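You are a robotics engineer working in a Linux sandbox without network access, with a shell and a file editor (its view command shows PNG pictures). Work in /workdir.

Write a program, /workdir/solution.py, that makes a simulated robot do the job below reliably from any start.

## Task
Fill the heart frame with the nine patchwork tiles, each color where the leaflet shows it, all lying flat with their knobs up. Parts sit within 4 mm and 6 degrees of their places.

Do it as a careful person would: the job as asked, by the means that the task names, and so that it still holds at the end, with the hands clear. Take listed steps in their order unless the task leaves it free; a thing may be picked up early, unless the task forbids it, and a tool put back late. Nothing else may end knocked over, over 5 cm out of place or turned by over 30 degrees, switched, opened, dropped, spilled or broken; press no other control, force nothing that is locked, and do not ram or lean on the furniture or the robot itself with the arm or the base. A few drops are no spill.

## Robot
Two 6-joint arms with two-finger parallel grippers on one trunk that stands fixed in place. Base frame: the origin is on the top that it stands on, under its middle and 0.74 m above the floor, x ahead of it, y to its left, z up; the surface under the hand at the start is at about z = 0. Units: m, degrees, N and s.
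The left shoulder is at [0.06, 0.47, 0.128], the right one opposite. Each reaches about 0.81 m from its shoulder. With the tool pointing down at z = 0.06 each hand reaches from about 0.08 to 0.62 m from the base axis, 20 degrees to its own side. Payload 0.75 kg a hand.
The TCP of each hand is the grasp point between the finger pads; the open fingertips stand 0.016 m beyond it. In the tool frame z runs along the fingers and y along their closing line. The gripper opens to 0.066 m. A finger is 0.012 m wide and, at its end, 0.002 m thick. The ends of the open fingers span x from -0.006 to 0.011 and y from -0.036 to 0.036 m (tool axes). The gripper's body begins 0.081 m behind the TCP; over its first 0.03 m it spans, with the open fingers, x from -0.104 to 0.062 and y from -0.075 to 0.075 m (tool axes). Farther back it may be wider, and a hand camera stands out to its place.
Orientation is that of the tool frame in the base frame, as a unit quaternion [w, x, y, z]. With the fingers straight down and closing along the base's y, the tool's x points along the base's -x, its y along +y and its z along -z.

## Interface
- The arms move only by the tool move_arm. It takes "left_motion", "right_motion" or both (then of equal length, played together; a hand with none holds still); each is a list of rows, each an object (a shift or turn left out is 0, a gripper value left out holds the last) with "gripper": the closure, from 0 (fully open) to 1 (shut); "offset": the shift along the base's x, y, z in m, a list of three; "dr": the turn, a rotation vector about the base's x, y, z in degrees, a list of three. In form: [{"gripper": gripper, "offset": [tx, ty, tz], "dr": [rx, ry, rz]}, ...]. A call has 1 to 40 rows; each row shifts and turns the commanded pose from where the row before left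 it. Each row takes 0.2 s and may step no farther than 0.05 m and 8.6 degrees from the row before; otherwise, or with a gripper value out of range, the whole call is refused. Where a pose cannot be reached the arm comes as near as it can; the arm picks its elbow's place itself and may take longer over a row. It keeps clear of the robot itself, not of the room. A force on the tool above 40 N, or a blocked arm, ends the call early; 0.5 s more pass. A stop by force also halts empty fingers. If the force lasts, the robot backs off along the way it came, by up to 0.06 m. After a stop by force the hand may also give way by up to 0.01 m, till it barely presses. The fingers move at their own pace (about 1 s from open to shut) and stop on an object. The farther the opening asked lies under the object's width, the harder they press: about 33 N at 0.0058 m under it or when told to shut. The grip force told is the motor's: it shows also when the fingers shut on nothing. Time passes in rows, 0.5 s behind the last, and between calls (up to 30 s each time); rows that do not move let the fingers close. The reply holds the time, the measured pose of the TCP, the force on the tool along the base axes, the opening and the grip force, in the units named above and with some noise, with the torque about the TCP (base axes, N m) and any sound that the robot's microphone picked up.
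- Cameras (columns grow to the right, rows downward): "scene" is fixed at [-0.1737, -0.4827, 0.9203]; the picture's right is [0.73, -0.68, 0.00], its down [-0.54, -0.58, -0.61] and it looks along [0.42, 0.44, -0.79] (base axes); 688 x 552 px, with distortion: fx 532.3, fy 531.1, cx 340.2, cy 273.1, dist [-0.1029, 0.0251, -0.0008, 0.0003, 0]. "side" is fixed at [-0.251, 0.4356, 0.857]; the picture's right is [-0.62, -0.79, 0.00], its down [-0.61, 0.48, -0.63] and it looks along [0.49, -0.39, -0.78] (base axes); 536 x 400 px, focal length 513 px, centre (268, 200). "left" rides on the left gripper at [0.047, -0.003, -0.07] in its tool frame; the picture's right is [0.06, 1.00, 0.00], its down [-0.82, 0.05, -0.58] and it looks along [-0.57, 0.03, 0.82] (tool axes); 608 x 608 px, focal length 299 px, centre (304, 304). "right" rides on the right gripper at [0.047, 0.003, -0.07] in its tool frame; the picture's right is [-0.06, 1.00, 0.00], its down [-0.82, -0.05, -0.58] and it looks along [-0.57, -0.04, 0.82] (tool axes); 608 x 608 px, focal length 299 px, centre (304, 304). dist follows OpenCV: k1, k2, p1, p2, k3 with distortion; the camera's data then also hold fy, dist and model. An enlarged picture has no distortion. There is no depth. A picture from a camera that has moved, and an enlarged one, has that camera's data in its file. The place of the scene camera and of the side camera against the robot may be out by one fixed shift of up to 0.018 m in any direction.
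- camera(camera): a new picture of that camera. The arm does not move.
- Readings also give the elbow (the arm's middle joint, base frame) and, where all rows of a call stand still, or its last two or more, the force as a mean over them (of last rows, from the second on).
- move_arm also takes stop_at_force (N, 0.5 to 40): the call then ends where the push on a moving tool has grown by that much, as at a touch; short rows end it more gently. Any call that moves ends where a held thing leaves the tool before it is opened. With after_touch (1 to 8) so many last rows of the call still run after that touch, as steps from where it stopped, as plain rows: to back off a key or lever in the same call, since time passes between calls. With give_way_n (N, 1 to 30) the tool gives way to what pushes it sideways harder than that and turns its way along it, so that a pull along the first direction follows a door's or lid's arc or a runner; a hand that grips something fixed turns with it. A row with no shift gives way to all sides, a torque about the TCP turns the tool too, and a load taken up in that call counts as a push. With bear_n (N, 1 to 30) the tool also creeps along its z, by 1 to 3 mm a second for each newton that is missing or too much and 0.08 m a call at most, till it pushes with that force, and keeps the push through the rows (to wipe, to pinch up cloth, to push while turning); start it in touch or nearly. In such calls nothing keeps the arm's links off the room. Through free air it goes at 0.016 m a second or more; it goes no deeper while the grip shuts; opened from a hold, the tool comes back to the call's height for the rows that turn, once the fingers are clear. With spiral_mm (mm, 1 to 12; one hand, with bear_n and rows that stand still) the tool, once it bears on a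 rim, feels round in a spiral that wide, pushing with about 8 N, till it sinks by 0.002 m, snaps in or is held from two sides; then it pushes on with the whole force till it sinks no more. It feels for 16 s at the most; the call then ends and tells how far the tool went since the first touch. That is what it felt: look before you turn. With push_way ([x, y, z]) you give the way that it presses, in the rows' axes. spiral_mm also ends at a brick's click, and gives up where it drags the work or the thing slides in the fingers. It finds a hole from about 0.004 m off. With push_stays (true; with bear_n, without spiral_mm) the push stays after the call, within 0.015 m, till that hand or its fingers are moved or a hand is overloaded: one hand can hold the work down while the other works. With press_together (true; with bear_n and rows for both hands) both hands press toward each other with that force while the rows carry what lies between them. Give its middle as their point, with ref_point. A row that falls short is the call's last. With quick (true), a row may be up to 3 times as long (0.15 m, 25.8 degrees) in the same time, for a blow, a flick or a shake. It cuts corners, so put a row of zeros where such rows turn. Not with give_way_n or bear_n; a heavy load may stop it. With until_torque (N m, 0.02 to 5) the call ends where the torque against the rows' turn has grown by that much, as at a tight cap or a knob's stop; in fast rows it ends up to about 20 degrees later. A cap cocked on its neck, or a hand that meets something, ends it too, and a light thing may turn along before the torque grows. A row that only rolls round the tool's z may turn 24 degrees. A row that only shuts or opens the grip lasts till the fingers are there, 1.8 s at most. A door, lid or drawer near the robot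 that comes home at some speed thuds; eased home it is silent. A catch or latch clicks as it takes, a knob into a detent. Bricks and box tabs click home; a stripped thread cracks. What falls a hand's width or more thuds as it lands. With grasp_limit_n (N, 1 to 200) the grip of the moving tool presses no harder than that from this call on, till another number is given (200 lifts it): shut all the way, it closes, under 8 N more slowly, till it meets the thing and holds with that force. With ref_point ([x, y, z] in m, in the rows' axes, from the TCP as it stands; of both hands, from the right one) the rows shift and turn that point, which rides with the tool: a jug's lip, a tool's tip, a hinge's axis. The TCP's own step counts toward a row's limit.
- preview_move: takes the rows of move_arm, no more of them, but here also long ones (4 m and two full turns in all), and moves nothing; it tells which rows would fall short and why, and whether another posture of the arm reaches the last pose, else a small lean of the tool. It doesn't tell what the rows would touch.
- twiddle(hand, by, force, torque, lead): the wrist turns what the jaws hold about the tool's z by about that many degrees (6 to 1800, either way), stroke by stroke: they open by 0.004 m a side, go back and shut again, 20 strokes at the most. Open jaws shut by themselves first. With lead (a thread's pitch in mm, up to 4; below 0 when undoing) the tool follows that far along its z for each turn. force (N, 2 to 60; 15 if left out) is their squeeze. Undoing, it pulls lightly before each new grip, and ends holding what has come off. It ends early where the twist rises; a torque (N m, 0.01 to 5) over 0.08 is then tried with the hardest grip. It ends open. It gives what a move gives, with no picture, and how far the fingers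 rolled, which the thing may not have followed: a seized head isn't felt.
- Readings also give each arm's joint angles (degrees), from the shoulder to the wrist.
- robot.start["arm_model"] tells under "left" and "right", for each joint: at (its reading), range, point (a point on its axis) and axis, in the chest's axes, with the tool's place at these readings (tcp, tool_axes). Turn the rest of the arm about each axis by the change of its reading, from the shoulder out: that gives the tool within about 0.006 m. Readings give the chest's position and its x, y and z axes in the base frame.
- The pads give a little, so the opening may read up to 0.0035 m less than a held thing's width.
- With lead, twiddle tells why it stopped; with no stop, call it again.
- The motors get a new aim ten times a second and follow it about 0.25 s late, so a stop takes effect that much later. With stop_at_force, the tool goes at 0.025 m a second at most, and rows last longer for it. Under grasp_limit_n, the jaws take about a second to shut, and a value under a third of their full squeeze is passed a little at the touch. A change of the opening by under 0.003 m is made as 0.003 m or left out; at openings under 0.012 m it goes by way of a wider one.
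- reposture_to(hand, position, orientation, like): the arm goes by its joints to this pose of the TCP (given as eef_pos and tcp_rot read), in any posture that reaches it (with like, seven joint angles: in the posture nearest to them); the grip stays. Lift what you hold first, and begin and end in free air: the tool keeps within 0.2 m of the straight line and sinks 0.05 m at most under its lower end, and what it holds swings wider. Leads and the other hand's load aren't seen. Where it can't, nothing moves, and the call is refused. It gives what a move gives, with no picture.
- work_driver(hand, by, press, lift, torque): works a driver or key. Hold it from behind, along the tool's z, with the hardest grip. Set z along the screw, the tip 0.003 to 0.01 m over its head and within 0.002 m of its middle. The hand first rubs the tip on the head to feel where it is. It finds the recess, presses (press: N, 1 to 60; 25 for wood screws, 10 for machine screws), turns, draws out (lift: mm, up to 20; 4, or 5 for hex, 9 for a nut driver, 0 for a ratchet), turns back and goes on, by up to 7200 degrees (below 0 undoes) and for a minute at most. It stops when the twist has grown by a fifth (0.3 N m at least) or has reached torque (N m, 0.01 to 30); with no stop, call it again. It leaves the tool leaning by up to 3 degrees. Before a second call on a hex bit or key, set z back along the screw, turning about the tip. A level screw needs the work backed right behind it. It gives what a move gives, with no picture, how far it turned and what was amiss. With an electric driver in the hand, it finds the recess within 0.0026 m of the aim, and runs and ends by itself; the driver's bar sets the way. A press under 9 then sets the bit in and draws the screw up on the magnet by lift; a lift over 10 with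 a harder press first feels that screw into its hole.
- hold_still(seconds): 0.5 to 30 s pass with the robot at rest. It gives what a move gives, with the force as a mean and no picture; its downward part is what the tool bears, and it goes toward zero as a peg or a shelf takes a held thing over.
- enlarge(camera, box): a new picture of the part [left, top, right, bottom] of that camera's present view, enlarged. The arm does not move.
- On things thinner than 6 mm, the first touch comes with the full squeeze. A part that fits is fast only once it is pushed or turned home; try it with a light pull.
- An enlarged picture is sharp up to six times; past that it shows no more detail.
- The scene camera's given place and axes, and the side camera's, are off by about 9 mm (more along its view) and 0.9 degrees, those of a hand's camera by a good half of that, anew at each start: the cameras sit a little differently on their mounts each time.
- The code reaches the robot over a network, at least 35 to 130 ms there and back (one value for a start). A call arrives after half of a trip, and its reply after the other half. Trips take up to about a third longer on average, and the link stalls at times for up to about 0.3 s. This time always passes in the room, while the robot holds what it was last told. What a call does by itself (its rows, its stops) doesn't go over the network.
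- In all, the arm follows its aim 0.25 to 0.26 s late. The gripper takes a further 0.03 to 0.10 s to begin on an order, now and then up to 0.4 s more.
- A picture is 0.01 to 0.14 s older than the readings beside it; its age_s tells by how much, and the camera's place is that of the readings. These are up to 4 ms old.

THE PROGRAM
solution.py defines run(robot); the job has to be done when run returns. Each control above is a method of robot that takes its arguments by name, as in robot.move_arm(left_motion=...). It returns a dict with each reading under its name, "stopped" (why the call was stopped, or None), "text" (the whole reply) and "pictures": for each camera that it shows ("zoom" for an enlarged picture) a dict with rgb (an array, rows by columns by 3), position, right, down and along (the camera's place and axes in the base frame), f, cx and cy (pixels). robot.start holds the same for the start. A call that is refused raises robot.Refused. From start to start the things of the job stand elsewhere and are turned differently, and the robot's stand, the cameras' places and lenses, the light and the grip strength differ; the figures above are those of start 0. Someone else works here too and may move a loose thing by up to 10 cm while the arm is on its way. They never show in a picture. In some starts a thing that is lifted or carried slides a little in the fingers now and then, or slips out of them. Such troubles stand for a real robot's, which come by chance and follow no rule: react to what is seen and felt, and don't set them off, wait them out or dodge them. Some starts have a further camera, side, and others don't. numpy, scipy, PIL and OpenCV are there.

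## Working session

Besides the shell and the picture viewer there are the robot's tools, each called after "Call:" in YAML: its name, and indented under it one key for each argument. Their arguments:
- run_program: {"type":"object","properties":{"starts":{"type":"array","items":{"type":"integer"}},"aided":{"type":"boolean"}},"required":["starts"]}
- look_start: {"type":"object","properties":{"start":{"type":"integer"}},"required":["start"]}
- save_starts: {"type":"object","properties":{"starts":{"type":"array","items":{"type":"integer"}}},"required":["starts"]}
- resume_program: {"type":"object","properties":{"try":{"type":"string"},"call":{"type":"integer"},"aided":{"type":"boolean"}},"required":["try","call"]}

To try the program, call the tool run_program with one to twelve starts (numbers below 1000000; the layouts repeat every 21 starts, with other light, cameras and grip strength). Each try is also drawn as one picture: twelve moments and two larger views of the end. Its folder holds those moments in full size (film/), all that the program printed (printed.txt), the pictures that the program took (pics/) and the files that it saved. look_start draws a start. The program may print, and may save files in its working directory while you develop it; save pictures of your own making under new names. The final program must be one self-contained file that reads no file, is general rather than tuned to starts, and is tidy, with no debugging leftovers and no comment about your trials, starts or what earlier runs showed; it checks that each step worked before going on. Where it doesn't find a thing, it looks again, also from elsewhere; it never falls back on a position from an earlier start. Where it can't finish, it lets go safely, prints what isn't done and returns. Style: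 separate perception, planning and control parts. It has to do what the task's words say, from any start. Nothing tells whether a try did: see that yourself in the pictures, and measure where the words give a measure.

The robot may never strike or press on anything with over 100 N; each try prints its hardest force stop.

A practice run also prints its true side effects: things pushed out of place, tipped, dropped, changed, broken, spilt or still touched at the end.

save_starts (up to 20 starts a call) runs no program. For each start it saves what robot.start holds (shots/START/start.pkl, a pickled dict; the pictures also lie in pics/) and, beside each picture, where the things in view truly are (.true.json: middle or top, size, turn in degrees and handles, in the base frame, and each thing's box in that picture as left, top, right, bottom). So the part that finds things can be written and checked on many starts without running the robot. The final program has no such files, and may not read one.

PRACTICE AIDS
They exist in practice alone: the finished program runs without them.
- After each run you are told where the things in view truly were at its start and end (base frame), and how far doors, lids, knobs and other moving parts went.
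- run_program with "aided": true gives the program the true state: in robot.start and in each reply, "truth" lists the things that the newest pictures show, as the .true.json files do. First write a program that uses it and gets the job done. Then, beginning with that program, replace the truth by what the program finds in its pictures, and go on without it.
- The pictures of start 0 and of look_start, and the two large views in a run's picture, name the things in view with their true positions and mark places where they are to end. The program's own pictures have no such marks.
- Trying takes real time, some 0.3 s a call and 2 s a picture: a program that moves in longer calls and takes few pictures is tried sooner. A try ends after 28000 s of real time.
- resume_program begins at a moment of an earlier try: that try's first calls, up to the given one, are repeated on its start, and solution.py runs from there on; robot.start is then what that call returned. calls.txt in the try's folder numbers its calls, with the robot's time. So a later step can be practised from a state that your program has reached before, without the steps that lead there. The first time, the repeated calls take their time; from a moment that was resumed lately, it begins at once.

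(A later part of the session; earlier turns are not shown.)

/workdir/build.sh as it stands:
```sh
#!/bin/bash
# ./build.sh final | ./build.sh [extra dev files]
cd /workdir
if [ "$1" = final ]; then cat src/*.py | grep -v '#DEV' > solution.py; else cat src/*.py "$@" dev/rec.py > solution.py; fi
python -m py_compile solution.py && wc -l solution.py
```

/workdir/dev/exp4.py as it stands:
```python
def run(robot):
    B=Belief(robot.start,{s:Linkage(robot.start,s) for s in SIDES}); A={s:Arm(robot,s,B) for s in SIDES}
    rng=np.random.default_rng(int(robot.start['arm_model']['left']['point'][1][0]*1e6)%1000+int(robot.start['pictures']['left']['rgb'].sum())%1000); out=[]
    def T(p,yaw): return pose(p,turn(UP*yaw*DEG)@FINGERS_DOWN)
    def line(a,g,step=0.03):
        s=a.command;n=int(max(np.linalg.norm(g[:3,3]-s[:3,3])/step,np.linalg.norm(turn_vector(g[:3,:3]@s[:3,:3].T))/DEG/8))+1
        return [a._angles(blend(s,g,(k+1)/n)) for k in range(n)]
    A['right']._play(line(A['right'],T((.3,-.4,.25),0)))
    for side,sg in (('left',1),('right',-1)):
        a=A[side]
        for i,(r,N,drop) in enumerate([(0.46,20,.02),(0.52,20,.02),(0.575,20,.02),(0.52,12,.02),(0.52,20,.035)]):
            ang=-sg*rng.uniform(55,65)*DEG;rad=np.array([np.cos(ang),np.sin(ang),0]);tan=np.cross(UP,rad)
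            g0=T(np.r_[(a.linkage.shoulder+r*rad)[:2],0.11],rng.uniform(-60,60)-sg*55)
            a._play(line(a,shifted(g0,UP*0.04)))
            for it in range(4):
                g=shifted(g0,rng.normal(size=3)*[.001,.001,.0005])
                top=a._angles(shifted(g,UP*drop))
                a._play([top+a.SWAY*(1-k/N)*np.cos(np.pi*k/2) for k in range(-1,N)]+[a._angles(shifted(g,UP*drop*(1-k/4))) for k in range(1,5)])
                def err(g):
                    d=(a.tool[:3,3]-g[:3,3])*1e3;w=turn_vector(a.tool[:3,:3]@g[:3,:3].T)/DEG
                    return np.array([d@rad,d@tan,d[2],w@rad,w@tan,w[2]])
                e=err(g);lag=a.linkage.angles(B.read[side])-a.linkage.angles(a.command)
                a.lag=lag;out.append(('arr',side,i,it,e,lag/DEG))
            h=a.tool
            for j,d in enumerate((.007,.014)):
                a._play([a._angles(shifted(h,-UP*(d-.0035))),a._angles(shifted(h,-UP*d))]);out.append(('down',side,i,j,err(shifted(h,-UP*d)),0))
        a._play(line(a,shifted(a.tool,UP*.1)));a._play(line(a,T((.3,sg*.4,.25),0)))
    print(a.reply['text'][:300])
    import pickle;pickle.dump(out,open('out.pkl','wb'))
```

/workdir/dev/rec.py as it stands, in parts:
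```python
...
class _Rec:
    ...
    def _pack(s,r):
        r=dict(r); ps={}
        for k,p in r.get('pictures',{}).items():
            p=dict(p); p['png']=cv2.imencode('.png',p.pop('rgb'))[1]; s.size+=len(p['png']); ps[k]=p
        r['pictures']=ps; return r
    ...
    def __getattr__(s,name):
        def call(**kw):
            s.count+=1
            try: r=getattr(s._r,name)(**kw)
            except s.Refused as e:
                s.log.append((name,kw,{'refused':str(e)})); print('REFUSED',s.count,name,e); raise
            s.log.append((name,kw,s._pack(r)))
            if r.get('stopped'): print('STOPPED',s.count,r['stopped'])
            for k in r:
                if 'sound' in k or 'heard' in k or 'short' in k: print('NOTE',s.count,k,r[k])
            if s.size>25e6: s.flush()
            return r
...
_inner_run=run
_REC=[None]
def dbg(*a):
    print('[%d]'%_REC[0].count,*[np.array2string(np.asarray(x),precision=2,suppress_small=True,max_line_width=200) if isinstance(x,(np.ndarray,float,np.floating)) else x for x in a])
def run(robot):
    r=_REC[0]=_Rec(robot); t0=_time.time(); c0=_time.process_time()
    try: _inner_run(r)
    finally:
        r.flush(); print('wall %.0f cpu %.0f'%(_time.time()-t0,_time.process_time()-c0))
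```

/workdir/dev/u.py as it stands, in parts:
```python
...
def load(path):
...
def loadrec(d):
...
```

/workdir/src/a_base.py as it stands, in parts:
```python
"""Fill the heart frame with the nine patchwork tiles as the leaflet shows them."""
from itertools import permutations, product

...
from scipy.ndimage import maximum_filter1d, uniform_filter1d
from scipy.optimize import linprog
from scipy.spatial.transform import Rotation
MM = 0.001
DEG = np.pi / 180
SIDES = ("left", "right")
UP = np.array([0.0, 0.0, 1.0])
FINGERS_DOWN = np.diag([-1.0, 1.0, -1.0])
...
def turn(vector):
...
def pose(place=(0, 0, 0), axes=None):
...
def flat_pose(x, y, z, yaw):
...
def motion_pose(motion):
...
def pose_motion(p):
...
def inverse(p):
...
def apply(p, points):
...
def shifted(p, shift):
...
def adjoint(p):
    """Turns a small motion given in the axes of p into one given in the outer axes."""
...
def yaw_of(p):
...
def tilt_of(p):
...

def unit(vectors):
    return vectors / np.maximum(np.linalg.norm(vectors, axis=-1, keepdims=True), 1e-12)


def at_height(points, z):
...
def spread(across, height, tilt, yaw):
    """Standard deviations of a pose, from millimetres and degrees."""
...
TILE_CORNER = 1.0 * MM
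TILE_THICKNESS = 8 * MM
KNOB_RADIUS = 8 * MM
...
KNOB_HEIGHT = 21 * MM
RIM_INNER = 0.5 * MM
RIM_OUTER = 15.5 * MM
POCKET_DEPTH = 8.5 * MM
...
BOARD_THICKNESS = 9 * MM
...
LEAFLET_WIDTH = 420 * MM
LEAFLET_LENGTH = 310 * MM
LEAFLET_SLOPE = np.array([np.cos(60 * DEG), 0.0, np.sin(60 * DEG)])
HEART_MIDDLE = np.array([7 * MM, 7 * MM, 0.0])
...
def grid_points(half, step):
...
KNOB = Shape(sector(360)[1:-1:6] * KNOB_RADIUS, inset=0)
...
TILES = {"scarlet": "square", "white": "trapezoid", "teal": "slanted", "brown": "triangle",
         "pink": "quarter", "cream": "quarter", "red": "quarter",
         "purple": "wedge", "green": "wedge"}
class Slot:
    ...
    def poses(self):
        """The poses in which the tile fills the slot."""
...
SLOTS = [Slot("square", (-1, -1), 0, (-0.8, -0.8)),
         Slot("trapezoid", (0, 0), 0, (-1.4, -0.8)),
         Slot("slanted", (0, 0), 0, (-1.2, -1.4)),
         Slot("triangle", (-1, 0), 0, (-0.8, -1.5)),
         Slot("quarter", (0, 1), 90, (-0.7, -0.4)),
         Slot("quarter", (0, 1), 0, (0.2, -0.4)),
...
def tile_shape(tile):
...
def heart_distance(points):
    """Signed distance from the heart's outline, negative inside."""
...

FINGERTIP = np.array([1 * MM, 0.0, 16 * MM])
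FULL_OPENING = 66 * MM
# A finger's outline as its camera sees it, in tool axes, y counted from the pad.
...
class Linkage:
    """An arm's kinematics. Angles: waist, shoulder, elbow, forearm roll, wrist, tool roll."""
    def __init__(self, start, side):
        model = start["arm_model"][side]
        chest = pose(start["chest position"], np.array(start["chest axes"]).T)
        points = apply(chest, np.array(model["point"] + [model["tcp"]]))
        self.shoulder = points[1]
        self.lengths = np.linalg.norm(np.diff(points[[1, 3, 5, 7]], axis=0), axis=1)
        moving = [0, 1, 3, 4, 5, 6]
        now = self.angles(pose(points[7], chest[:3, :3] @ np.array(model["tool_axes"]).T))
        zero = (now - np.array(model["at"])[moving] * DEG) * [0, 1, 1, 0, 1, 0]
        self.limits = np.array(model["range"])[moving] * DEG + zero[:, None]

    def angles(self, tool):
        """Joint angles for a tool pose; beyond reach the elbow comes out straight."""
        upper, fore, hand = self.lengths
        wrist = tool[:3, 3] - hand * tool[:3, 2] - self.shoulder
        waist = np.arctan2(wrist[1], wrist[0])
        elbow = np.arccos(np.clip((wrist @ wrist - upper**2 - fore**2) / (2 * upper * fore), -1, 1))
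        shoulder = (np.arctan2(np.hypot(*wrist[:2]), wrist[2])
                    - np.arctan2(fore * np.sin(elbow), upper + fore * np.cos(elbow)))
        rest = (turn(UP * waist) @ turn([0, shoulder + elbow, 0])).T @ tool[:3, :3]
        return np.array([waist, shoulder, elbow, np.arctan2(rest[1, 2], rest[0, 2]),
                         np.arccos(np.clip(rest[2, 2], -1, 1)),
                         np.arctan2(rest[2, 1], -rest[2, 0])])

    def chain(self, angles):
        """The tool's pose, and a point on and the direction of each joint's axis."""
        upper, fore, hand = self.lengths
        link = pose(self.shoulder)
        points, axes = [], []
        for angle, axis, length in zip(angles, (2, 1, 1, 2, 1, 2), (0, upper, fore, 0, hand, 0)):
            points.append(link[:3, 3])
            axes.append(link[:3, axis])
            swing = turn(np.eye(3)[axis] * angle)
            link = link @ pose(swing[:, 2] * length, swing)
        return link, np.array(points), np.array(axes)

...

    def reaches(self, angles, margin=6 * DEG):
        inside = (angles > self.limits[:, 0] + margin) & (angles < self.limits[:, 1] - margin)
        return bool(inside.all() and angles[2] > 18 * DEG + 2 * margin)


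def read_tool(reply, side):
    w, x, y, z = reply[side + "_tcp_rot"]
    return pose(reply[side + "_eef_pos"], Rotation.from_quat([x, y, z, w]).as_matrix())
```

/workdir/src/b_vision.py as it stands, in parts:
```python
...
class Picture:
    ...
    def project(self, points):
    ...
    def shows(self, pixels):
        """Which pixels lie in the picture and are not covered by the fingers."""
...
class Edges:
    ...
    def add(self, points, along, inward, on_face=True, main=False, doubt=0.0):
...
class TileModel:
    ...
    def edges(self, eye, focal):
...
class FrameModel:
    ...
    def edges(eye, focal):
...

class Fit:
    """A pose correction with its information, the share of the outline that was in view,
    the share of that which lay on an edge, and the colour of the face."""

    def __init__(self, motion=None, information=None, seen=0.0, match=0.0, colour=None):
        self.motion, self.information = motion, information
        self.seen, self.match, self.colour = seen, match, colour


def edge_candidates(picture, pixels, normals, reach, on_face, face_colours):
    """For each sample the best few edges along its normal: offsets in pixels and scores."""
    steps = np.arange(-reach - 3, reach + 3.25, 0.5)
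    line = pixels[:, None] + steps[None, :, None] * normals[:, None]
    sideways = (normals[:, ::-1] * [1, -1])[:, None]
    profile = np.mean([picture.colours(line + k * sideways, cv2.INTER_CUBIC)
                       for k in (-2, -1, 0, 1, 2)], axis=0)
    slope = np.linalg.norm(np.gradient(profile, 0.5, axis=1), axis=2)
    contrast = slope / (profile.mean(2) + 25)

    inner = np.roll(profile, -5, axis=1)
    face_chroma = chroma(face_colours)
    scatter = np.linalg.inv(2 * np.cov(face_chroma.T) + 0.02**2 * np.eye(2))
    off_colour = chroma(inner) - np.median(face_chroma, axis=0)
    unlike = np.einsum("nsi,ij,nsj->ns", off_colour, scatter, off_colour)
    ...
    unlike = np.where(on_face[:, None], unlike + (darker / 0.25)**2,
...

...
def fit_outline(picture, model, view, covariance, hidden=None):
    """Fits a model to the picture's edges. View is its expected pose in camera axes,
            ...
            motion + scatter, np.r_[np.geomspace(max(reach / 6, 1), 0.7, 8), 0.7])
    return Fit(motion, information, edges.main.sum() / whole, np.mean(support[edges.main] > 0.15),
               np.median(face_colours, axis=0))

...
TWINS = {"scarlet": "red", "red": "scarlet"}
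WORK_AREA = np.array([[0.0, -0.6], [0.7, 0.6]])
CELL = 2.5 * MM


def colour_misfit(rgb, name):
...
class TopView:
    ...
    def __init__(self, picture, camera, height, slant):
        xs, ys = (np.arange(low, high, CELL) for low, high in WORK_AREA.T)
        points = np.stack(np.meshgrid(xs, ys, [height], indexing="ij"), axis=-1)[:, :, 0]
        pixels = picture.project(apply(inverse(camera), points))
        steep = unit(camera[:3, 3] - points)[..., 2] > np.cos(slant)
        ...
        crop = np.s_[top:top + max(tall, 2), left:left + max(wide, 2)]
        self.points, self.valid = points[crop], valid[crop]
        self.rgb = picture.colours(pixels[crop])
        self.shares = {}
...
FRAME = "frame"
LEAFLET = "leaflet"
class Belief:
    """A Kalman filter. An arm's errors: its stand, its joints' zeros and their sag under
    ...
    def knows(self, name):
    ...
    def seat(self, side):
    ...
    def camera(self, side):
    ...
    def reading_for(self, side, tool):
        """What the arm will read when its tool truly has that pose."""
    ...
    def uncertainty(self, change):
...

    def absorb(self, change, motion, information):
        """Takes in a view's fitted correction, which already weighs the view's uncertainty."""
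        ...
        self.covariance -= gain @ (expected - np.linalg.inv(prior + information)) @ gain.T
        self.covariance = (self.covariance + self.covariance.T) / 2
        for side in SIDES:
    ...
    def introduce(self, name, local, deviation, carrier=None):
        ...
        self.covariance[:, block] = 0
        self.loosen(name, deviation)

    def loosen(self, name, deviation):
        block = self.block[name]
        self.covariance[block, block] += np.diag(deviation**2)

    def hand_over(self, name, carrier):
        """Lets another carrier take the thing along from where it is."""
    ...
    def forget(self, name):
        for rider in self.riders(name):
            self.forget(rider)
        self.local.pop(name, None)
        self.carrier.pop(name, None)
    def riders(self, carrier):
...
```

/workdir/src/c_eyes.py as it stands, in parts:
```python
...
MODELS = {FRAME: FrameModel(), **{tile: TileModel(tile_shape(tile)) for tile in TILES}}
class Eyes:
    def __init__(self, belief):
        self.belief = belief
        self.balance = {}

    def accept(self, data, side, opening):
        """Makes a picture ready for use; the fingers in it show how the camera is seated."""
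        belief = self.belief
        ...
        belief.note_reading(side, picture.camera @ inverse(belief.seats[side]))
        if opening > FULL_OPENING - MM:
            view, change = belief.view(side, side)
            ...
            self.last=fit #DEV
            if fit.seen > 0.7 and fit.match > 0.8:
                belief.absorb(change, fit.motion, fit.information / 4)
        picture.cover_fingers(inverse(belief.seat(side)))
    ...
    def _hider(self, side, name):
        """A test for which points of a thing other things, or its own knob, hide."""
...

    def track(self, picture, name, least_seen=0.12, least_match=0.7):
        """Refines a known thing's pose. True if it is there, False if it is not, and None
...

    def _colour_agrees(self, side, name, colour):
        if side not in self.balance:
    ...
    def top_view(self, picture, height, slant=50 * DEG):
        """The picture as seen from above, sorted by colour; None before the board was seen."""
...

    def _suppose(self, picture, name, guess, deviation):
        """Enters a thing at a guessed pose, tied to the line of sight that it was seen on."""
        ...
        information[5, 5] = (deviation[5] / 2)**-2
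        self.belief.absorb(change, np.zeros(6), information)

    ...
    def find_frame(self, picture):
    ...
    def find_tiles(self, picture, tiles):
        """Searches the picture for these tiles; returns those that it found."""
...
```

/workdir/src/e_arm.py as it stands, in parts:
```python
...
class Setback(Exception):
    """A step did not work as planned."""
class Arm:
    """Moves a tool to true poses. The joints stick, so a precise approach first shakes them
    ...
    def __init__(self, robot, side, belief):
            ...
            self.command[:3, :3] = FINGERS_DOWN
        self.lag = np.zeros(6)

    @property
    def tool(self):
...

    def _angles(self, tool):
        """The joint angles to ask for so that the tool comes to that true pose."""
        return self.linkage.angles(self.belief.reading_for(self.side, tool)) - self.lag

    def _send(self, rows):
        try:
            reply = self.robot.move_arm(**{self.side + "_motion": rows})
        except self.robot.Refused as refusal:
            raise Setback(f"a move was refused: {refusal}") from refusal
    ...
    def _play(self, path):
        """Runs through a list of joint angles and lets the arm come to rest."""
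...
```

```bash
cd /workdir/dev && python - <<'EOF'
from lib import *
L=loadrec('../runs/007_start0');r=L[-1][2];print(r['text'][:900]);print([k for k in r])
EOF
cd .. && sed -i 's/(0.575,20,.02)/(0.55,20,.02)/; s/\[:2\],0.11\]/[:2],0.095]/; s/shifted(g0,UP\*0.04)/shifted(g0,UP*0.02)/; s/shifted(a.tool,UP\*.1)/shifted(a.tool,UP*.06)/; /reply\[.text/d' dev/exp4.py && python - <<'EOF'
p='/workdir/dev/rec.py';s=open(p).read()
s=s.replace("    try: _inner_run(r)\n","    try: _inner_run(r)\n    except Exception as e:\n        import traceback; print('CRASH',repr(e),[(f.name,f.lineno) for f in traceback.extract_tb(e.__traceback__)][1:])\n")
open(p,'w').write(s)
EOF
./build.sh dev/exp4.py
```

```text
t: 63.4
left_eef_pos: [0.3699, -0.0003, 0.1419]
left_tcp_rot: [-0.005, 0.15, 0.989, 0.005]
left_ft_force: [-1.8, 3.3, -0.1]
left_ft_torque: [-0.01, 0.03, 0.01]
left_grip_width: 0.066
left_grip_force: 0.1
left_joint angles: [56.6, 55.1, 0.0, 17.2, 0.1, 108.5, 39.2]
left_elbow: [0.2139, 0.236, 0.2511]
left hand out of reach, approached as far as the arm can: row 3 (row 3: the arm is stretched; short by 0.004 m and 0.0 degrees)
right_eef_pos: [0.3018, -0.4004, 0.2569]
right_tcp_rot: [-0.004, -0.001, 1.0, 0.003]
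right_ft_force: [2.2, 2.3, 1.7]
right_ft_torque: [-0.01, -0.03, -0.02]
right_grip_width: 0.066
right_grip_force: 0.1
right_joint angles: [15.7, -19.9, 0.0, 104.9, 0.4, 95.4, 15.6]
right_elbow: [0.0161, -0.483, 0.43]
left joints allow a turn about the tool's z of: [210.0, -130.0]
chest position: [0.0, -0.0001, 0.1279]
chest axes: [[1.0, 0.0, 0.0], [0.0, 1.0, 0.0], [0.0, 0.0, 1.0]]
['stopped', 'text', 't', 'left_eef_pos', 'left_tcp_rot', 'left_ft_force', 'left_ft_torque', 'left_grip_width', 'left_grip_force', 'left_joint angles', 'left_elbow', 'left hand out of reach, approached as far as the arm can', 'right_eef_pos', 'right_tcp_rot', 'right_ft_force', 'right_ft_torque', 'right_grip_width', 'right_grip_force', 'right_joint angles', 'right_elbow', "left joints allow a turn about the tool's z of", 'chest position', 'chest axes', 'truth', 'pictures']
1120 solution.py
```

Call:
run_program:
  starts: [0,1,2]
  aided: true

```text
start 0: the program ran to its end; ended at 295 s after 75 calls; force stops 0; side effects: none; picture: runs/008_start0/film.png
truly, at the start (base frame, m): heart frame middle [0.328, 0.0, 0.024], turned -89.0 degrees; square tile middle [0.33, -0.225, 0.024], turned -130.0 degrees; trapezoid tile middle [0.434, 0.28, 0.024], turned -44.0 degrees; slanted tile middle [0.171, -0.272, 0.021], turned 7.0 degrees; triangle tile middle [0.178, 0.205, 0.024], turned -71.0 degrees; quarter tile middle [0.506, -0.374, 0.022], turned -123.0 degrees; quarter tile middle [0.196, 0.313, 0.024], turned 87.0 degrees; quarter tile middle [0.314, 0.315, 0.024], turned -44.0 degrees; wedge tile middle [0.432, -0.204, 0.024], turned -29.0 degrees; wedge tile middle [0.32, 0.203, 0.024], turned 21.0 degrees; patchwork project board middle [0.329, 0.0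, 0.005], turned -89.0 degrees; patchwork leaflet middle [0.595, 0.006, 0.133], turned -89.0 degrees
truly, at the end (base frame, m): heart frame middle [0.328, 0.0, 0.024], turned -89.0 degrees; square tile middle [0.33, -0.225, 0.024], turned -130.0 degrees; trapezoid tile middle [0.434, 0.28, 0.024], turned -44.0 degrees; slanted tile middle [0.171, -0.272, 0.021], turned 7.0 degrees; triangle tile middle [0.178, 0.205, 0.024], turned -71.0 degrees; quarter tile middle [0.506, -0.374, 0.022], turned -123.0 degrees; quarter tile middle [0.196, 0.313, 0.024], turned 87.0 degrees; quarter tile middle [0.314, 0.315, 0.024], turned -44.0 degrees; wedge tile middle [0.432, -0.204, 0.024], turned -29.0 degrees; wedge tile middle [0.32, 0.203, 0.024], turned 21.0 degrees
wall 181 cpu 1

start 1: the program ran to its end; ended at 296 s after 75 calls; force stops 0; side effects: none; picture: runs/008_start1/film.png
truly, at the start (base frame, m): heart frame middle [0.325, -0.014, 0.024], turned -93.0 degrees; square tile middle [0.308, -0.239, 0.024], turned -134.0 degrees; trapezoid tile middle [0.502, 0.315, 0.023], turned 149.0 degrees; slanted tile middle [0.174, -0.346, 0.024], turned -92.0 degrees; triangle tile middle [0.209, 0.249, 0.024], turned -123.0 degrees; quarter tile middle [0.39, -0.392, 0.024], turned 148.0 degrees; quarter tile middle [0.218, 0.388, 0.021], turned 83.0 degrees; quarter tile middle [0.332, 0.339, 0.024], turned 2.0 degrees; wedge tile middle [0.412, -0.225, 0.024], turned -33.0 degrees; wedge tile middle [0.296, 0.183, 0.024], turned 88.0 degrees; patchwork project board middle [0.326, -0.015, 0.005], turned -93.0 degrees; patchwork leaflet middle [0.604, -0.007, 0.133], turned -92.0 degrees
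truly, at the end (base frame, m): heart frame middle [0.325, -0.014, 0.024], turned -93.0 degrees; square tile middle [0.308, -0.239, 0.024], turned -134.0 degrees; trapezoid tile middle [0.502, 0.315, 0.023], turned 149.0 degrees; slanted tile middle [0.174, -0.346, 0.024], turned -92.0 degrees; triangle tile middle [0.209, 0.249, 0.024], turned -123.0 degrees; quarter tile middle [0.39, -0.392, 0.024], turned 148.0 degrees; quarter tile middle [0.218, 0.388, 0.021], turned 83.0 degrees; quarter tile middle [0.332, 0.339, 0.024], turned 2.0 degrees; wedge tile middle [0.412, -0.225, 0.024], turned -33.0 degrees; wedge tile middle [0.296, 0.183, 0.024], turned 88.0 degrees
wall 185 cpu 1

start 2: the program ran to its end; ended at 291 s after 75 calls; force stops 0; side effects: none; picture: runs/008_start2/film.png
truly, at the start (base frame, m): heart frame middle [0.337, 0.011, 0.024], turned -92.0 degrees; square tile middle [0.326, -0.214, 0.024], turned -133.0 degrees; trapezoid tile middle [0.499, 0.324, 0.025], turned 171.0 degrees; slanted tile middle [0.209, -0.341, 0.024], turned -5.0 degrees; triangle tile middle [0.219, 0.205, 0.024], turned 111.0 degrees; quarter tile middle [0.419, -0.38, 0.022], turned -30.0 degrees; quarter tile middle [0.209, 0.4, 0.023], turned 18.0 degrees; quarter tile middle [0.342, 0.326, 0.024], turned -47.0 degrees; wedge tile middle [0.429, -0.198, 0.024], turned -32.0 degrees; wedge tile middle [0.415, 0.189, 0.024], turned 165.0 degrees; patchwork project board middle [0.338, 0.011, 0.005], turned -92.0 degrees; patchwork leaflet middle [0.614, 0.003, 0.133], turned -93.0 degrees
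truly, at the end (base frame, m): heart frame middle [0.337, 0.011, 0.024], turned -92.0 degrees; square tile middle [0.326, -0.214, 0.024], turned -133.0 degrees; trapezoid tile middle [0.499, 0.324, 0.025], turned 171.0 degrees; slanted tile middle [0.209, -0.341, 0.024], turned -5.0 degrees; triangle tile middle [0.219, 0.205, 0.024], turned 111.0 degrees; quarter tile middle [0.419, -0.38, 0.022], turned -30.0 degrees; quarter tile middle [0.209, 0.4, 0.023], turned 18.0 degrees; quarter tile middle [0.342, 0.326, 0.024], turned -47.0 degrees; wedge tile middle [0.429, -0.198, 0.024], turned -32.0 degrees; wedge tile middle [0.415, 0.189, 0.024], turned 165.0 degrees
wall 183 cpu 1
```

```bash
cd /workdir && cat > dev/an4.py <<'EOF'
import pickle,glob,sys,numpy as np
np.set_printoptions(precision=2,suppress=True,linewidth=170)
O=[(f,)+o for f in sorted(glob.glob(f'runs/{sys.argv[1]}_start*/out.pkl')) for o in pickle.load(open(f,'rb'))]
for i in sorted({o[3] for o in O}):
    for kind,its in (('arr',(0,)),('arr',(1,2,3)),('down',(0,)),('down',(1,))):
        e=np.array([o[5] for o in O if o[1]==kind and o[3]==i and o[4] in its]);print(i,kind,its[0],'mean',e.mean(0),'sd',e.std(0),'max',abs(e).max(0)[:3])
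for f in sorted({o[0] for o in O}):
    for side in('left','right'):
        l=np.array([o[6] for o in O if o[1]=='arr' and o[0]==f and o[2]==side]);print(l.mean(0),l.std(0))
EOF
python dev/an4.py 008
```

```text
0 arr 0 mean [-1.05 -0.4   4.42  0.1   0.5  -0.03] sd [1.19 0.56 1.91 0.33 0.21 0.2 ] max [2.81 1.46 7.17]
0 arr 1 mean [-0.02 -0.01  0.03  0.03 -0.01  0.01] sd [0.79 0.6  0.7  0.1  0.2  0.12] max [2.08 1.3  1.35]
0 down 0 mean [ 0.3   0.1   0.2   0.   -0.05 -0.  ] sd [0.18 0.15 0.47 0.03 0.09 0.  ] max [0.54 0.3  0.8 ]
0 down 1 mean [ 0.21  0.22  0.08 -0.04 -0.02  0.01] sd [0.28 0.39 0.65 0.05 0.06 0.03] max [0.45 1.06 1.1 ]
1 arr 0 mean [ 0.59  0.65 -3.88  0.01  0.38 -0.05] sd [0.75 0.73 0.74 0.07 0.26 0.19] max [1.85 1.54 4.81]
1 arr 1 mean [-0.03 -0.15 -0.86 -0.02  0.04  0.02] sd [0.74 0.51 2.56 0.12 0.23 0.2 ] max [1.5  1.27 5.63]
1 down 0 mean [-0.12 -0.17  1.92 -0.04 -0.16  0.  ] sd [0.33 0.12 1.03 0.07 0.12 0.  ] max [0.55 0.25 3.  ]
1 down 1 mean [ 0.3  -0.03  4.82 -0.01 -0.45  0.  ] sd [0.73 0.13 1.33 0.06 0.21 0.  ] max [1.2  0.22 6.5 ]
2 arr 0 mean [ 0.43  0.   -4.82 -0.04  0.51  0.05] sd [1.   0.87 2.58 0.16 0.49 0.1 ] max [1.68 1.09 9.  ]
2 arr 1 mean [-0.16  0.04 -0.53 -0.02  0.04 -0.05] sd [0.93 0.94 4.45 0.14 0.33 0.09] max [2.37 1.75 7.92]
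2 down 0 mean [-0.04 -0.01  1.07 -0.01 -0.07  0.  ] sd [0.56 0.2  1.8  0.07 0.14 0.  ] max [0.81 0.29 3.4 ]
2 down 1 mean [-0.3  -0.01  1.23  0.   -0.09  0.  ] sd [0.41 0.23 1.58 0.06 0.1  0.  ] max [0.85 0.39 4.4 ]
3 arr 0 mean [-0.1  -0.17  6.95  0.04 -0.84  0.06] sd [1.08 1.   3.5  0.27 0.4  0.16] max [ 1.4   1.45 13.79]
3 arr 1 mean [-0.04  0.06  0.09  0.    0.    0.02] sd [0.44 0.5  2.92 0.15 0.2  0.2 ] max [1.41 1.   4.69]
3 down 0 mean [ 0.16 -0.17  1.97  0.   -0.25 -0.  ] sd [0.63 0.24 0.88 0.05 0.12 0.  ] max [1.21 0.49 3.7 ]
3 down 1 mean [-0.27 -0.19  2.72  0.04 -0.29 -0.02] sd [0.69 0.18 1.25 0.06 0.15 0.04] max [1.22 0.46 4.9 ]
4 arr 0 mean [ 0.16 -0.03  1.88  0.06 -0.07  0.01] sd [0.96 0.95 1.73 0.09 0.46 0.18] max [1.78 1.59 4.29]
4 arr 1 mean [-0.06 -0.18  0.11 -0.01  0.03 -0.03] sd [0.86 0.83 2.45 0.1  0.23 0.21] max [1.82 1.84 6.13]
4 down 0 mean [ 0.35  0.13  1.85 -0.02 -0.2  -0.01] sd [0.75 0.21 1.39 0.03 0.14 0.03] max [1.64 0.43 4.2 ]
4 down 1 mean [ 0.08  0.01  2.08 -0.03 -0.21 -0.01] sd [0.82 0.21 1.6  0.04 0.16 0.03] max [1.33 0.27 4.4 ]
[ 0.06  0.99 -1.66  0.06  1.56  0.16] [0.06 0.6  0.5  0.08 0.26 0.11]
[-0.24 -0.   -0.6   0.54  1.45 -0.47] [0.12 0.32 0.51 0.19 0.6  0.18]
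[-0.06  0.6  -0.78  0.04  1.    0.  ] [0.05 0.55 0.37 0.09 0.25 0.14]
[-0.22  0.03 -0.45  0.28  1.3  -0.39] [0.07 0.45 0.31 0.23 0.36 0.13]
[ 0.04  0.67 -0.88 -0.12  1.11  0.13] [0.08 0.61 0.42 0.1  0.29 0.14]
[-0.08  0.81 -0.89 -0.13  1.06 -0.23] [0.06 0.6  0.33 0.1  0.21 0.18]
```

```bash
cd /workdir && python - <<'EOF'
import pickle,glob,numpy as np
np.set_printoptions(precision=2,suppress=True,linewidth=170)
for f in sorted(glob.glob('runs/008_start*/out.pkl')):
    O=pickle.load(open(f,'rb'))
    for side in('left','right'):
        print(f[-14:-8],side,*[np.array([o[5] for o in O if o[0]=='arr' and o[1]==side and o[2]==i]).std(0,ddof=1)[[0,1,2,4]] for i in range(5)])
O=pickle.load(open('runs/008_start1/out.pkl','rb'))
for o in O[6:18]: print(o[0],o[4],o[5])
EOF
```

```text
start0 left [0.06 0.1  0.25 0.2 ] [0.05 0.13 0.18 0.13] [0.09 0.12 0.14 0.08] [0.05 0.06 0.34 0.35] [0.05 0.19 0.33 0.27]
start0 right [0.09 0.08 0.16 0.19] [0.06 0.11 0.26 0.18] [0.06 0.11 0.49 0.35] [0.12 0.17 0.24 0.24] [0.04 0.15 0.38 0.36]
start1 left [0.06 0.03 0.05 0.03] [0.03 0.11 0.34 0.34] [0.04 0.22 0.26 0.25] [0.02 0.04 0.11 0.16] [0.05 0.02 0.39 0.35]
start1 right [0.04 0.07 0.13 0.1 ] [0.03 0.18 0.26 0.21] [0.07 0.14 0.33 0.24] [0.05 0.15 0.21 0.24] [0.04 0.08 0.19 0.17]
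start2 left [0.02 0.24 0.39 0.35] [0.02 0.17 0.46 0.34] [0.05 0.15 0.52 0.39] [0.03 0.22 0.28 0.2 ] [0.1  0.13 0.27 0.19]
start2 right [0.07 0.13 0.2  0.22] [0.09 0.17 0.17 0.12] [0.04 0.14 0.59 0.34] [0.03 0.12 0.18 0.2 ] [0.07 0.18 0.28 0.17]
arr [ 0.74  0.01 -4.51  0.07  0.41  0.29] [-0.05  0.58 -0.82  0.06  0.91 -0.05]
arr [-0.11 -0.01 -0.62  0.11  0.05  0.03] [-0.09  0.61 -0.76  0.17  0.86 -0.14]
arr [ 0.23  0.32  0.82 -0.09  0.21  0.13] [-0.02  0.81 -1.27  0.08  1.38 -0.18]
arr [-0.56  0.01 -3.29  0.05 -0.11 -0.13] [-0.03  0.71 -0.45  0.12  0.56 -0.08]
down [ 0.2  -0.25  3.    0.05 -0.11 -0.  ] 0
down [ 0.5   0.04  5.6  -0.01 -0.26 -0.  ] 0
arr [ 0.47 -0.42 -5.37 -0.11  0.83 -0.13] [-0.04  1.82 -1.47  0.01  1.29  0.06]
arr [-0.29 -0.76  2.81 -0.06 -0.15  0.03] [-0.1   1.54 -1.49 -0.05  1.44 -0.03]
arr [ 0.15  0.02  0.91  0.09 -0.21  0.03] [-0.13  1.35 -1.32  0.04  1.25 -0.09]
arr [-0.08  0.32 -1.99  0.    0.   -0.06] [-0.09  1.35 -0.93  0.04  0.87  0.  ]
down [-0.75  0.29 -0.6   0.06  0.15 -0.  ] 0
down [-0.85  0.11  0.7   0.    0.   -0.  ] 0
```

```bash
cd /workdir && python - <<'EOF'
p='src/a_base.py';s=open(p).read()
s=s.replace("from itertools import permutations, product","from itertools import product").replace("import linprog","import minimize")
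a=s.index('    def angles(self, tool):');b=s.index('    def chain(self')
s=s[:a]+'''    def angles(self, tool):
        """Joint angles for one tool pose or many; beyond reach the elbow comes out straight."""
        upper, fore, hand = self.lengths
        x, y, z = (tool[..., :3, 3] - hand * tool[..., :3, 2] - self.shoulder).T
        waist = np.arctan2(y, x)
        bend = (x**2 + y**2 + z**2 - upper**2 - fore**2) / (2 * upper * fore)
        elbow = np.arccos(np.clip(bend, -1, 1))
        shoulder = (np.arctan2(np.hypot(x, y), z)
                    - np.arctan2(fore * np.sin(elbow), upper + fore * np.cos(elbow)))
        forearm = Rotation.from_euler("ZY", np.stack([waist, shoulder + elbow], axis=-1))
        rest = forearm.inv().as_matrix() @ tool[..., :3, :3]
        return np.stack([waist, shoulder, elbow, np.arctan2(rest[..., 1, 2], rest[..., 0, 2]),
                         np.arccos(np.clip(rest[..., 2, 2], -1, 1)),
                         np.arctan2(rest[..., 2, 1], -rest[..., 2, 0])], axis=-1)

'''+s[b:]
a=s.index('    def reaches(self');b=s.index('def read_tool')
s=s[:a]+'''    def leeway(self, angles):
        """How far each joint is from the end of its range."""
        return np.minimum(angles - self.limits[:, 0], self.limits[:, 1] - angles)


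'''+s[b:]
s=s.replace("* DEG + zero[:, None]\n","* DEG + zero[:, None]\n        self.limits[2, 0] = STRAIGHTEST_ELBOW\n")
s=s.replace("FINGERTIP = np.array([1 * MM, 0.0, 16 * MM])\n","STRAIGHTEST_ELBOW = 20 * DEG\nPAD_MIDDLE = np.array([1, 0, 8.5]) * MM\n")
s=s.replace('''def unit(vectors):''','''def levelled(p, z):
    return flat_pose(p[0, 3], p[1, 3], z, yaw_of(p))


def unit(vectors):''')
open(p,'w').write(s)

p='src/b_vision.py';s=open(p).read()
a=s.index('class Fit:');b=s.index('def edge_candidates')
s=s[:a]+'''class Fit:
    """What a picture tells about a small correction of a pose (its information matrix and
    vector), the share of the outline that was in view, the share of that which lay on an
    edge, and the colour of the face."""

    def __init__(self, information=None, pull=None, seen=0.0, match=0.0, colour=None):
        self.information, self.pull = information, pull
        self.seen, self.match, self.colour = seen, match, colour
        self.motion = None #DEV

    def evidence(self, covariance):
        """The log likelihood of the picture if the pose was that uncertain."""
        both = np.eye(6) + self.information @ covariance
        return (self.pull @ covariance @ np.linalg.solve(both, self.pull)
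                - np.linalg.slogdet(both)[1]) / 2


'''+s[b:]
s=s.replace('''    return Fit(motion, information, edges.main.sum() / whole, np.mean(support[edges.main] > 0.15),
               np.median(face_colours, axis=0))''','''    picture.motion = motion #DEV
    return Fit(information, (information + prior) @ motion, edges.main.sum() / whole,
               np.mean(support[edges.main] > 0.15), np.median(face_colours, axis=0))''')
a=s.index('    def absorb(self');b=s.index('        self.covariance = (self.covariance + self')
s=s[:a]+'''    def absorb(self, change, information, pull):
        """Takes in what was measured about a pose that changes so with the filter's state."""
        gain = self.covariance @ change.T @ np.linalg.inv(
            np.eye(6) + information @ self.uncertainty(change))
        step = gain @ pull
        self.covariance = self.covariance - gain @ information @ change @ self.covariance
'''+s[b:]
s=s.replace('''        self.loosen(name, deviation)

    def loosen(self, name, deviation):
        block = self.block[name]
        self.covariance[block, block] += np.diag(deviation**2)
''','''        self.loosen(name, np.diag(deviation**2))

    def loosen(self, name, covariance):
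        self.covariance[self.block[name], self.block[name]] += covariance

    def pin(self, name, local, deviation):
        """Takes in that a thing must have about that pose on its carrier."""
        information = np.diag(deviation**-2)
        self.absorb(np.eye(len(self.covariance))[self.block[name]], information,
                    information @ pose_motion(inverse(self.local[name]) @ local))
''')
s=s.replace('''        for rider in self.riders(name):
            self.forget(rider)
''','')
s=s.replace('''        self.points, self.valid = points[crop], valid[crop]
''','''        self.crop, self.points, self.valid = crop, points[crop], valid[crop]
''')
s=s.replace('''        xs, ys = (np.arange(low, high, CELL) for low, high in WORK_AREA.T)
        points = np.stack(np.meshgrid(xs, ys, [height], indexing="ij"), axis=-1)[:, :, 0]
''','''        points = WORK_AREA + height * UP
''')
s=s.replace('''WORK_AREA = np.array([[0.0, -0.6], [0.7, 0.6]])
CELL = 2.5 * MM
''','''CELL = 2.5 * MM
WORK_AREA = np.mgrid[0:0.7:CELL, -0.65:0.65:CELL, :1][..., 0].transpose(1, 2, 0)
''')
open(p,'w').write(s)

p='src/c_eyes.py';s=open(p).read()
s=s.replace("belief.absorb(change, fit.motion, fit.information / 4)","belief.absorb(change, fit.information, fit.pull)\n                self.seated.add(side)")
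s=s.replace("if opening > FULL_OPENING - MM:","if side not in self.seated and opening > FULL_OPENING - MM:").replace("fit.seen > 0.7 and fit.match > 0.8:","fit.seen > 0.7 and fit.match > 0.9:")
s=s.replace("        self.balance = {}\n","        self.balance = {}\n        self.seated = set()\n        self.ground = np.full(WORK_AREA.shape[:2], np.nan)\n")
s=s.replace("self.belief.absorb(change, np.zeros(6), information)","self.belief.absorb(change, information, np.zeros(6))")
a=s.index('    def track(self');b=s.index('    def _colour_agrees')
s=s[:a]+'''    def track(self, picture, name, jump=None, least_seen=0.15, least_match=0.75):
        """Refines a known thing's pose; jump is the covariance of a sudden shift that it may
        have had. True if it is there, False if not, None if too little of its place shows."""
        view, change = self.belief.view(picture.side, name)
        eye = inverse(view)[:3, 3]
        if name in TILES and self.belief.carrier[name] != picture.side and unit(eye)[2] < 0.5:
            return None
        still = self.belief.uncertainty(change)
        fit = fit_outline(picture, MODELS[name], view, still if jump is None else still + jump,
                          self._hider(picture.side, name))
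        self.last=fit; fit.motion=None if fit.pull is None else picture.motion; fit.jumped=False; fit.maha=0 if fit.pull is None else np.sqrt(fit.motion@np.linalg.solve(still,fit.motion)); picture.__dict__.setdefault('fits',[]).append((name,fit,view)); fit.ok=False #DEV
        if fit.seen < least_seen:
            return None
        if fit.match < least_match or not self._colour_agrees(picture.side, name, fit.colour):
            return False
        if jump is not None and fit.evidence(still + jump) > fit.evidence(still):
            self.belief.loosen(name, jump)
            fit.jumped=True #DEV
        self.belief.absorb(change, fit.information, fit.pull)
        fit.ok=True #DEV
        return True

'''+s[b:]
s=s.replace('''    def _suppose(self''','''    def map_ground(self, picture):
        """Notes the height of the bare board and the bare table where the picture shows them."""
        top = self.top_view(picture, BOARD_THICKNESS)
        if top:
            for colour, height in (("board", BOARD_THICKNESS), ("wood", 0.0)):
                self.ground[top.crop][top.valid & (top.shares[colour] > 0.6)] = height

    def _suppose(self''')
open(p,'w').write(s)
EOF
cat > src/d_plan.py <<'EOF'


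# ======================================================================================
# Planning: where a hand can go, how it takes a tile, and where the tile goes in
# ======================================================================================

GRIP_HEIGHT = 10.5 * MM
LOOSE_OPENING = 36 * MM
TIGHT_OPENING = 27 * MM
TRAVEL_HEIGHT = 115 * MM
CLEAR_SIGHT = unit(np.array([-0.2, 0.0, 1.0]))
RELAY_COST = 2.5

LEANS, YAWS = (grid.ravel() * DEG for grid in np.meshgrid(
    [0, 4, -4, 8, -8, 12, -12, 17, -17, 23, -23, 30, -30], np.arange(0, 360, 10)))
# Tool poses in a tile's axes: the pads lie along the knob, turned and leaning in all ways.
GRASPS = np.array([pose(GRIP_HEIGHT * UP, turn(UP * yaw) @ turn([0, lean, 0]) @ FINGERS_DOWN)
                   @ pose(-PAD_MIDDLE) for lean, yaw in zip(LEANS, YAWS)])
HAND_HULL = np.array([*product(np.linspace(-115, 65, 5), (-75, -25, 25, 75), (-81, -120)),
                      *product((-25, 25), (-70, 70), (-50,)),
                      *product((70,), (-25, 25), (-60,))]) * MM


def finger_hull(opening):
    return np.array([(x * MM, sign * (opening / 2 + y * MM), z * MM) for sign in (1, -1)
                     for x, y, z in ((-4, 2, 16), (6, 2, 16), (-11, 10, -3), (10, 10, -3), (0, 10, -3))])


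def apply_each(poses, points):
    return points @ poses[:, :3, :3].transpose(0, 2, 1) + poses[:, None, :3, 3]


def shortfall(value, wanted, least):
    """A cost: nothing from the wanted value up, one at the least, and endless below that."""
    return np.where(value < least, np.inf, (np.maximum(wanted - value, 0) / (wanted - least))**2)


def gap_between(shape, other, other_pose):
    """The gap between two tiles that lie in a plane; other_pose is in the first one's axes."""
    def beyond(a, b, b_pose):
        return (apply(b_pose, at_height(b.core, 0))[:, :2] @ a.normals.T - a.offsets).min(0).max()

    return max(beyond(shape, other, other_pose), beyond(other, shape, inverse(other_pose))) - TILE_CORNER


class Move:
    """One carry of a tile, to a pose in the frame or to a resting place on the way there."""

    def __init__(self, cost, side, grasp, target, into_frame):
        self.cost, self.side, self.grasp = cost, side, grasp
        self.target, self.into_frame = target, into_frame


class Planner:
    def __init__(self, belief, ground):
        self.belief, self.ground = belief, ground
        self.random = np.random.default_rng(0)

    def _as_read(self, side, place):
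        """Turns true tool poses near a place into the poses that the arm will read."""
        tool = self.within_reach(side, pose(place, FINGERS_DOWN), np.eye(4))
        return self.belief.reading_for(side, tool) @ inverse(tool)

    def _outward_lean(self, side, place, angle):
        return turn(angle * unit(np.cross(place - self.belief.linkages[side].shoulder, UP)))

    def within_reach(self, side, tool, as_read):
        """Leans a tool away from the shoulder as far as the arm needs to get there."""
        linkage = self.belief.linkages[side]
        for _ in range(60):
            angles = linkage.angles(as_read @ tool)
            if min(angles[2] - linkage.limits[2, 0], linkage.limits[4, 1] - angles[4]) > 6 * DEG:
                break
            tool = pose(tool[:3, 3], self._outward_lean(side, tool[:3, 3], DEG) @ tool[:3, :3])
        return tool

    def _room_around(self, points):
        """Distance from the trunk, the arms' bases and the leaflet."""
        posts = [np.zeros(3)] + [linkage.shoulder for linkage in self.belief.linkages.values()]
        room = np.min([np.linalg.norm((points - post)[..., :2], axis=-1) for post in posts], axis=0) - 0.055
        if self.belief.knows(LEAFLET):
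            x, y, z = np.moveaxis(apply(inverse(self.belief.pose(LEAFLET)), points), -1, 0)
            before = z * LEAFLET_SLOPE[0] - x * LEAFLET_SLOPE[2]
            above = z - LEAFLET_LENGTH * LEAFLET_SLOPE[2]
            room = np.minimum(room, np.max([before, above, np.abs(y) - LEAFLET_WIDTH / 2], axis=0))
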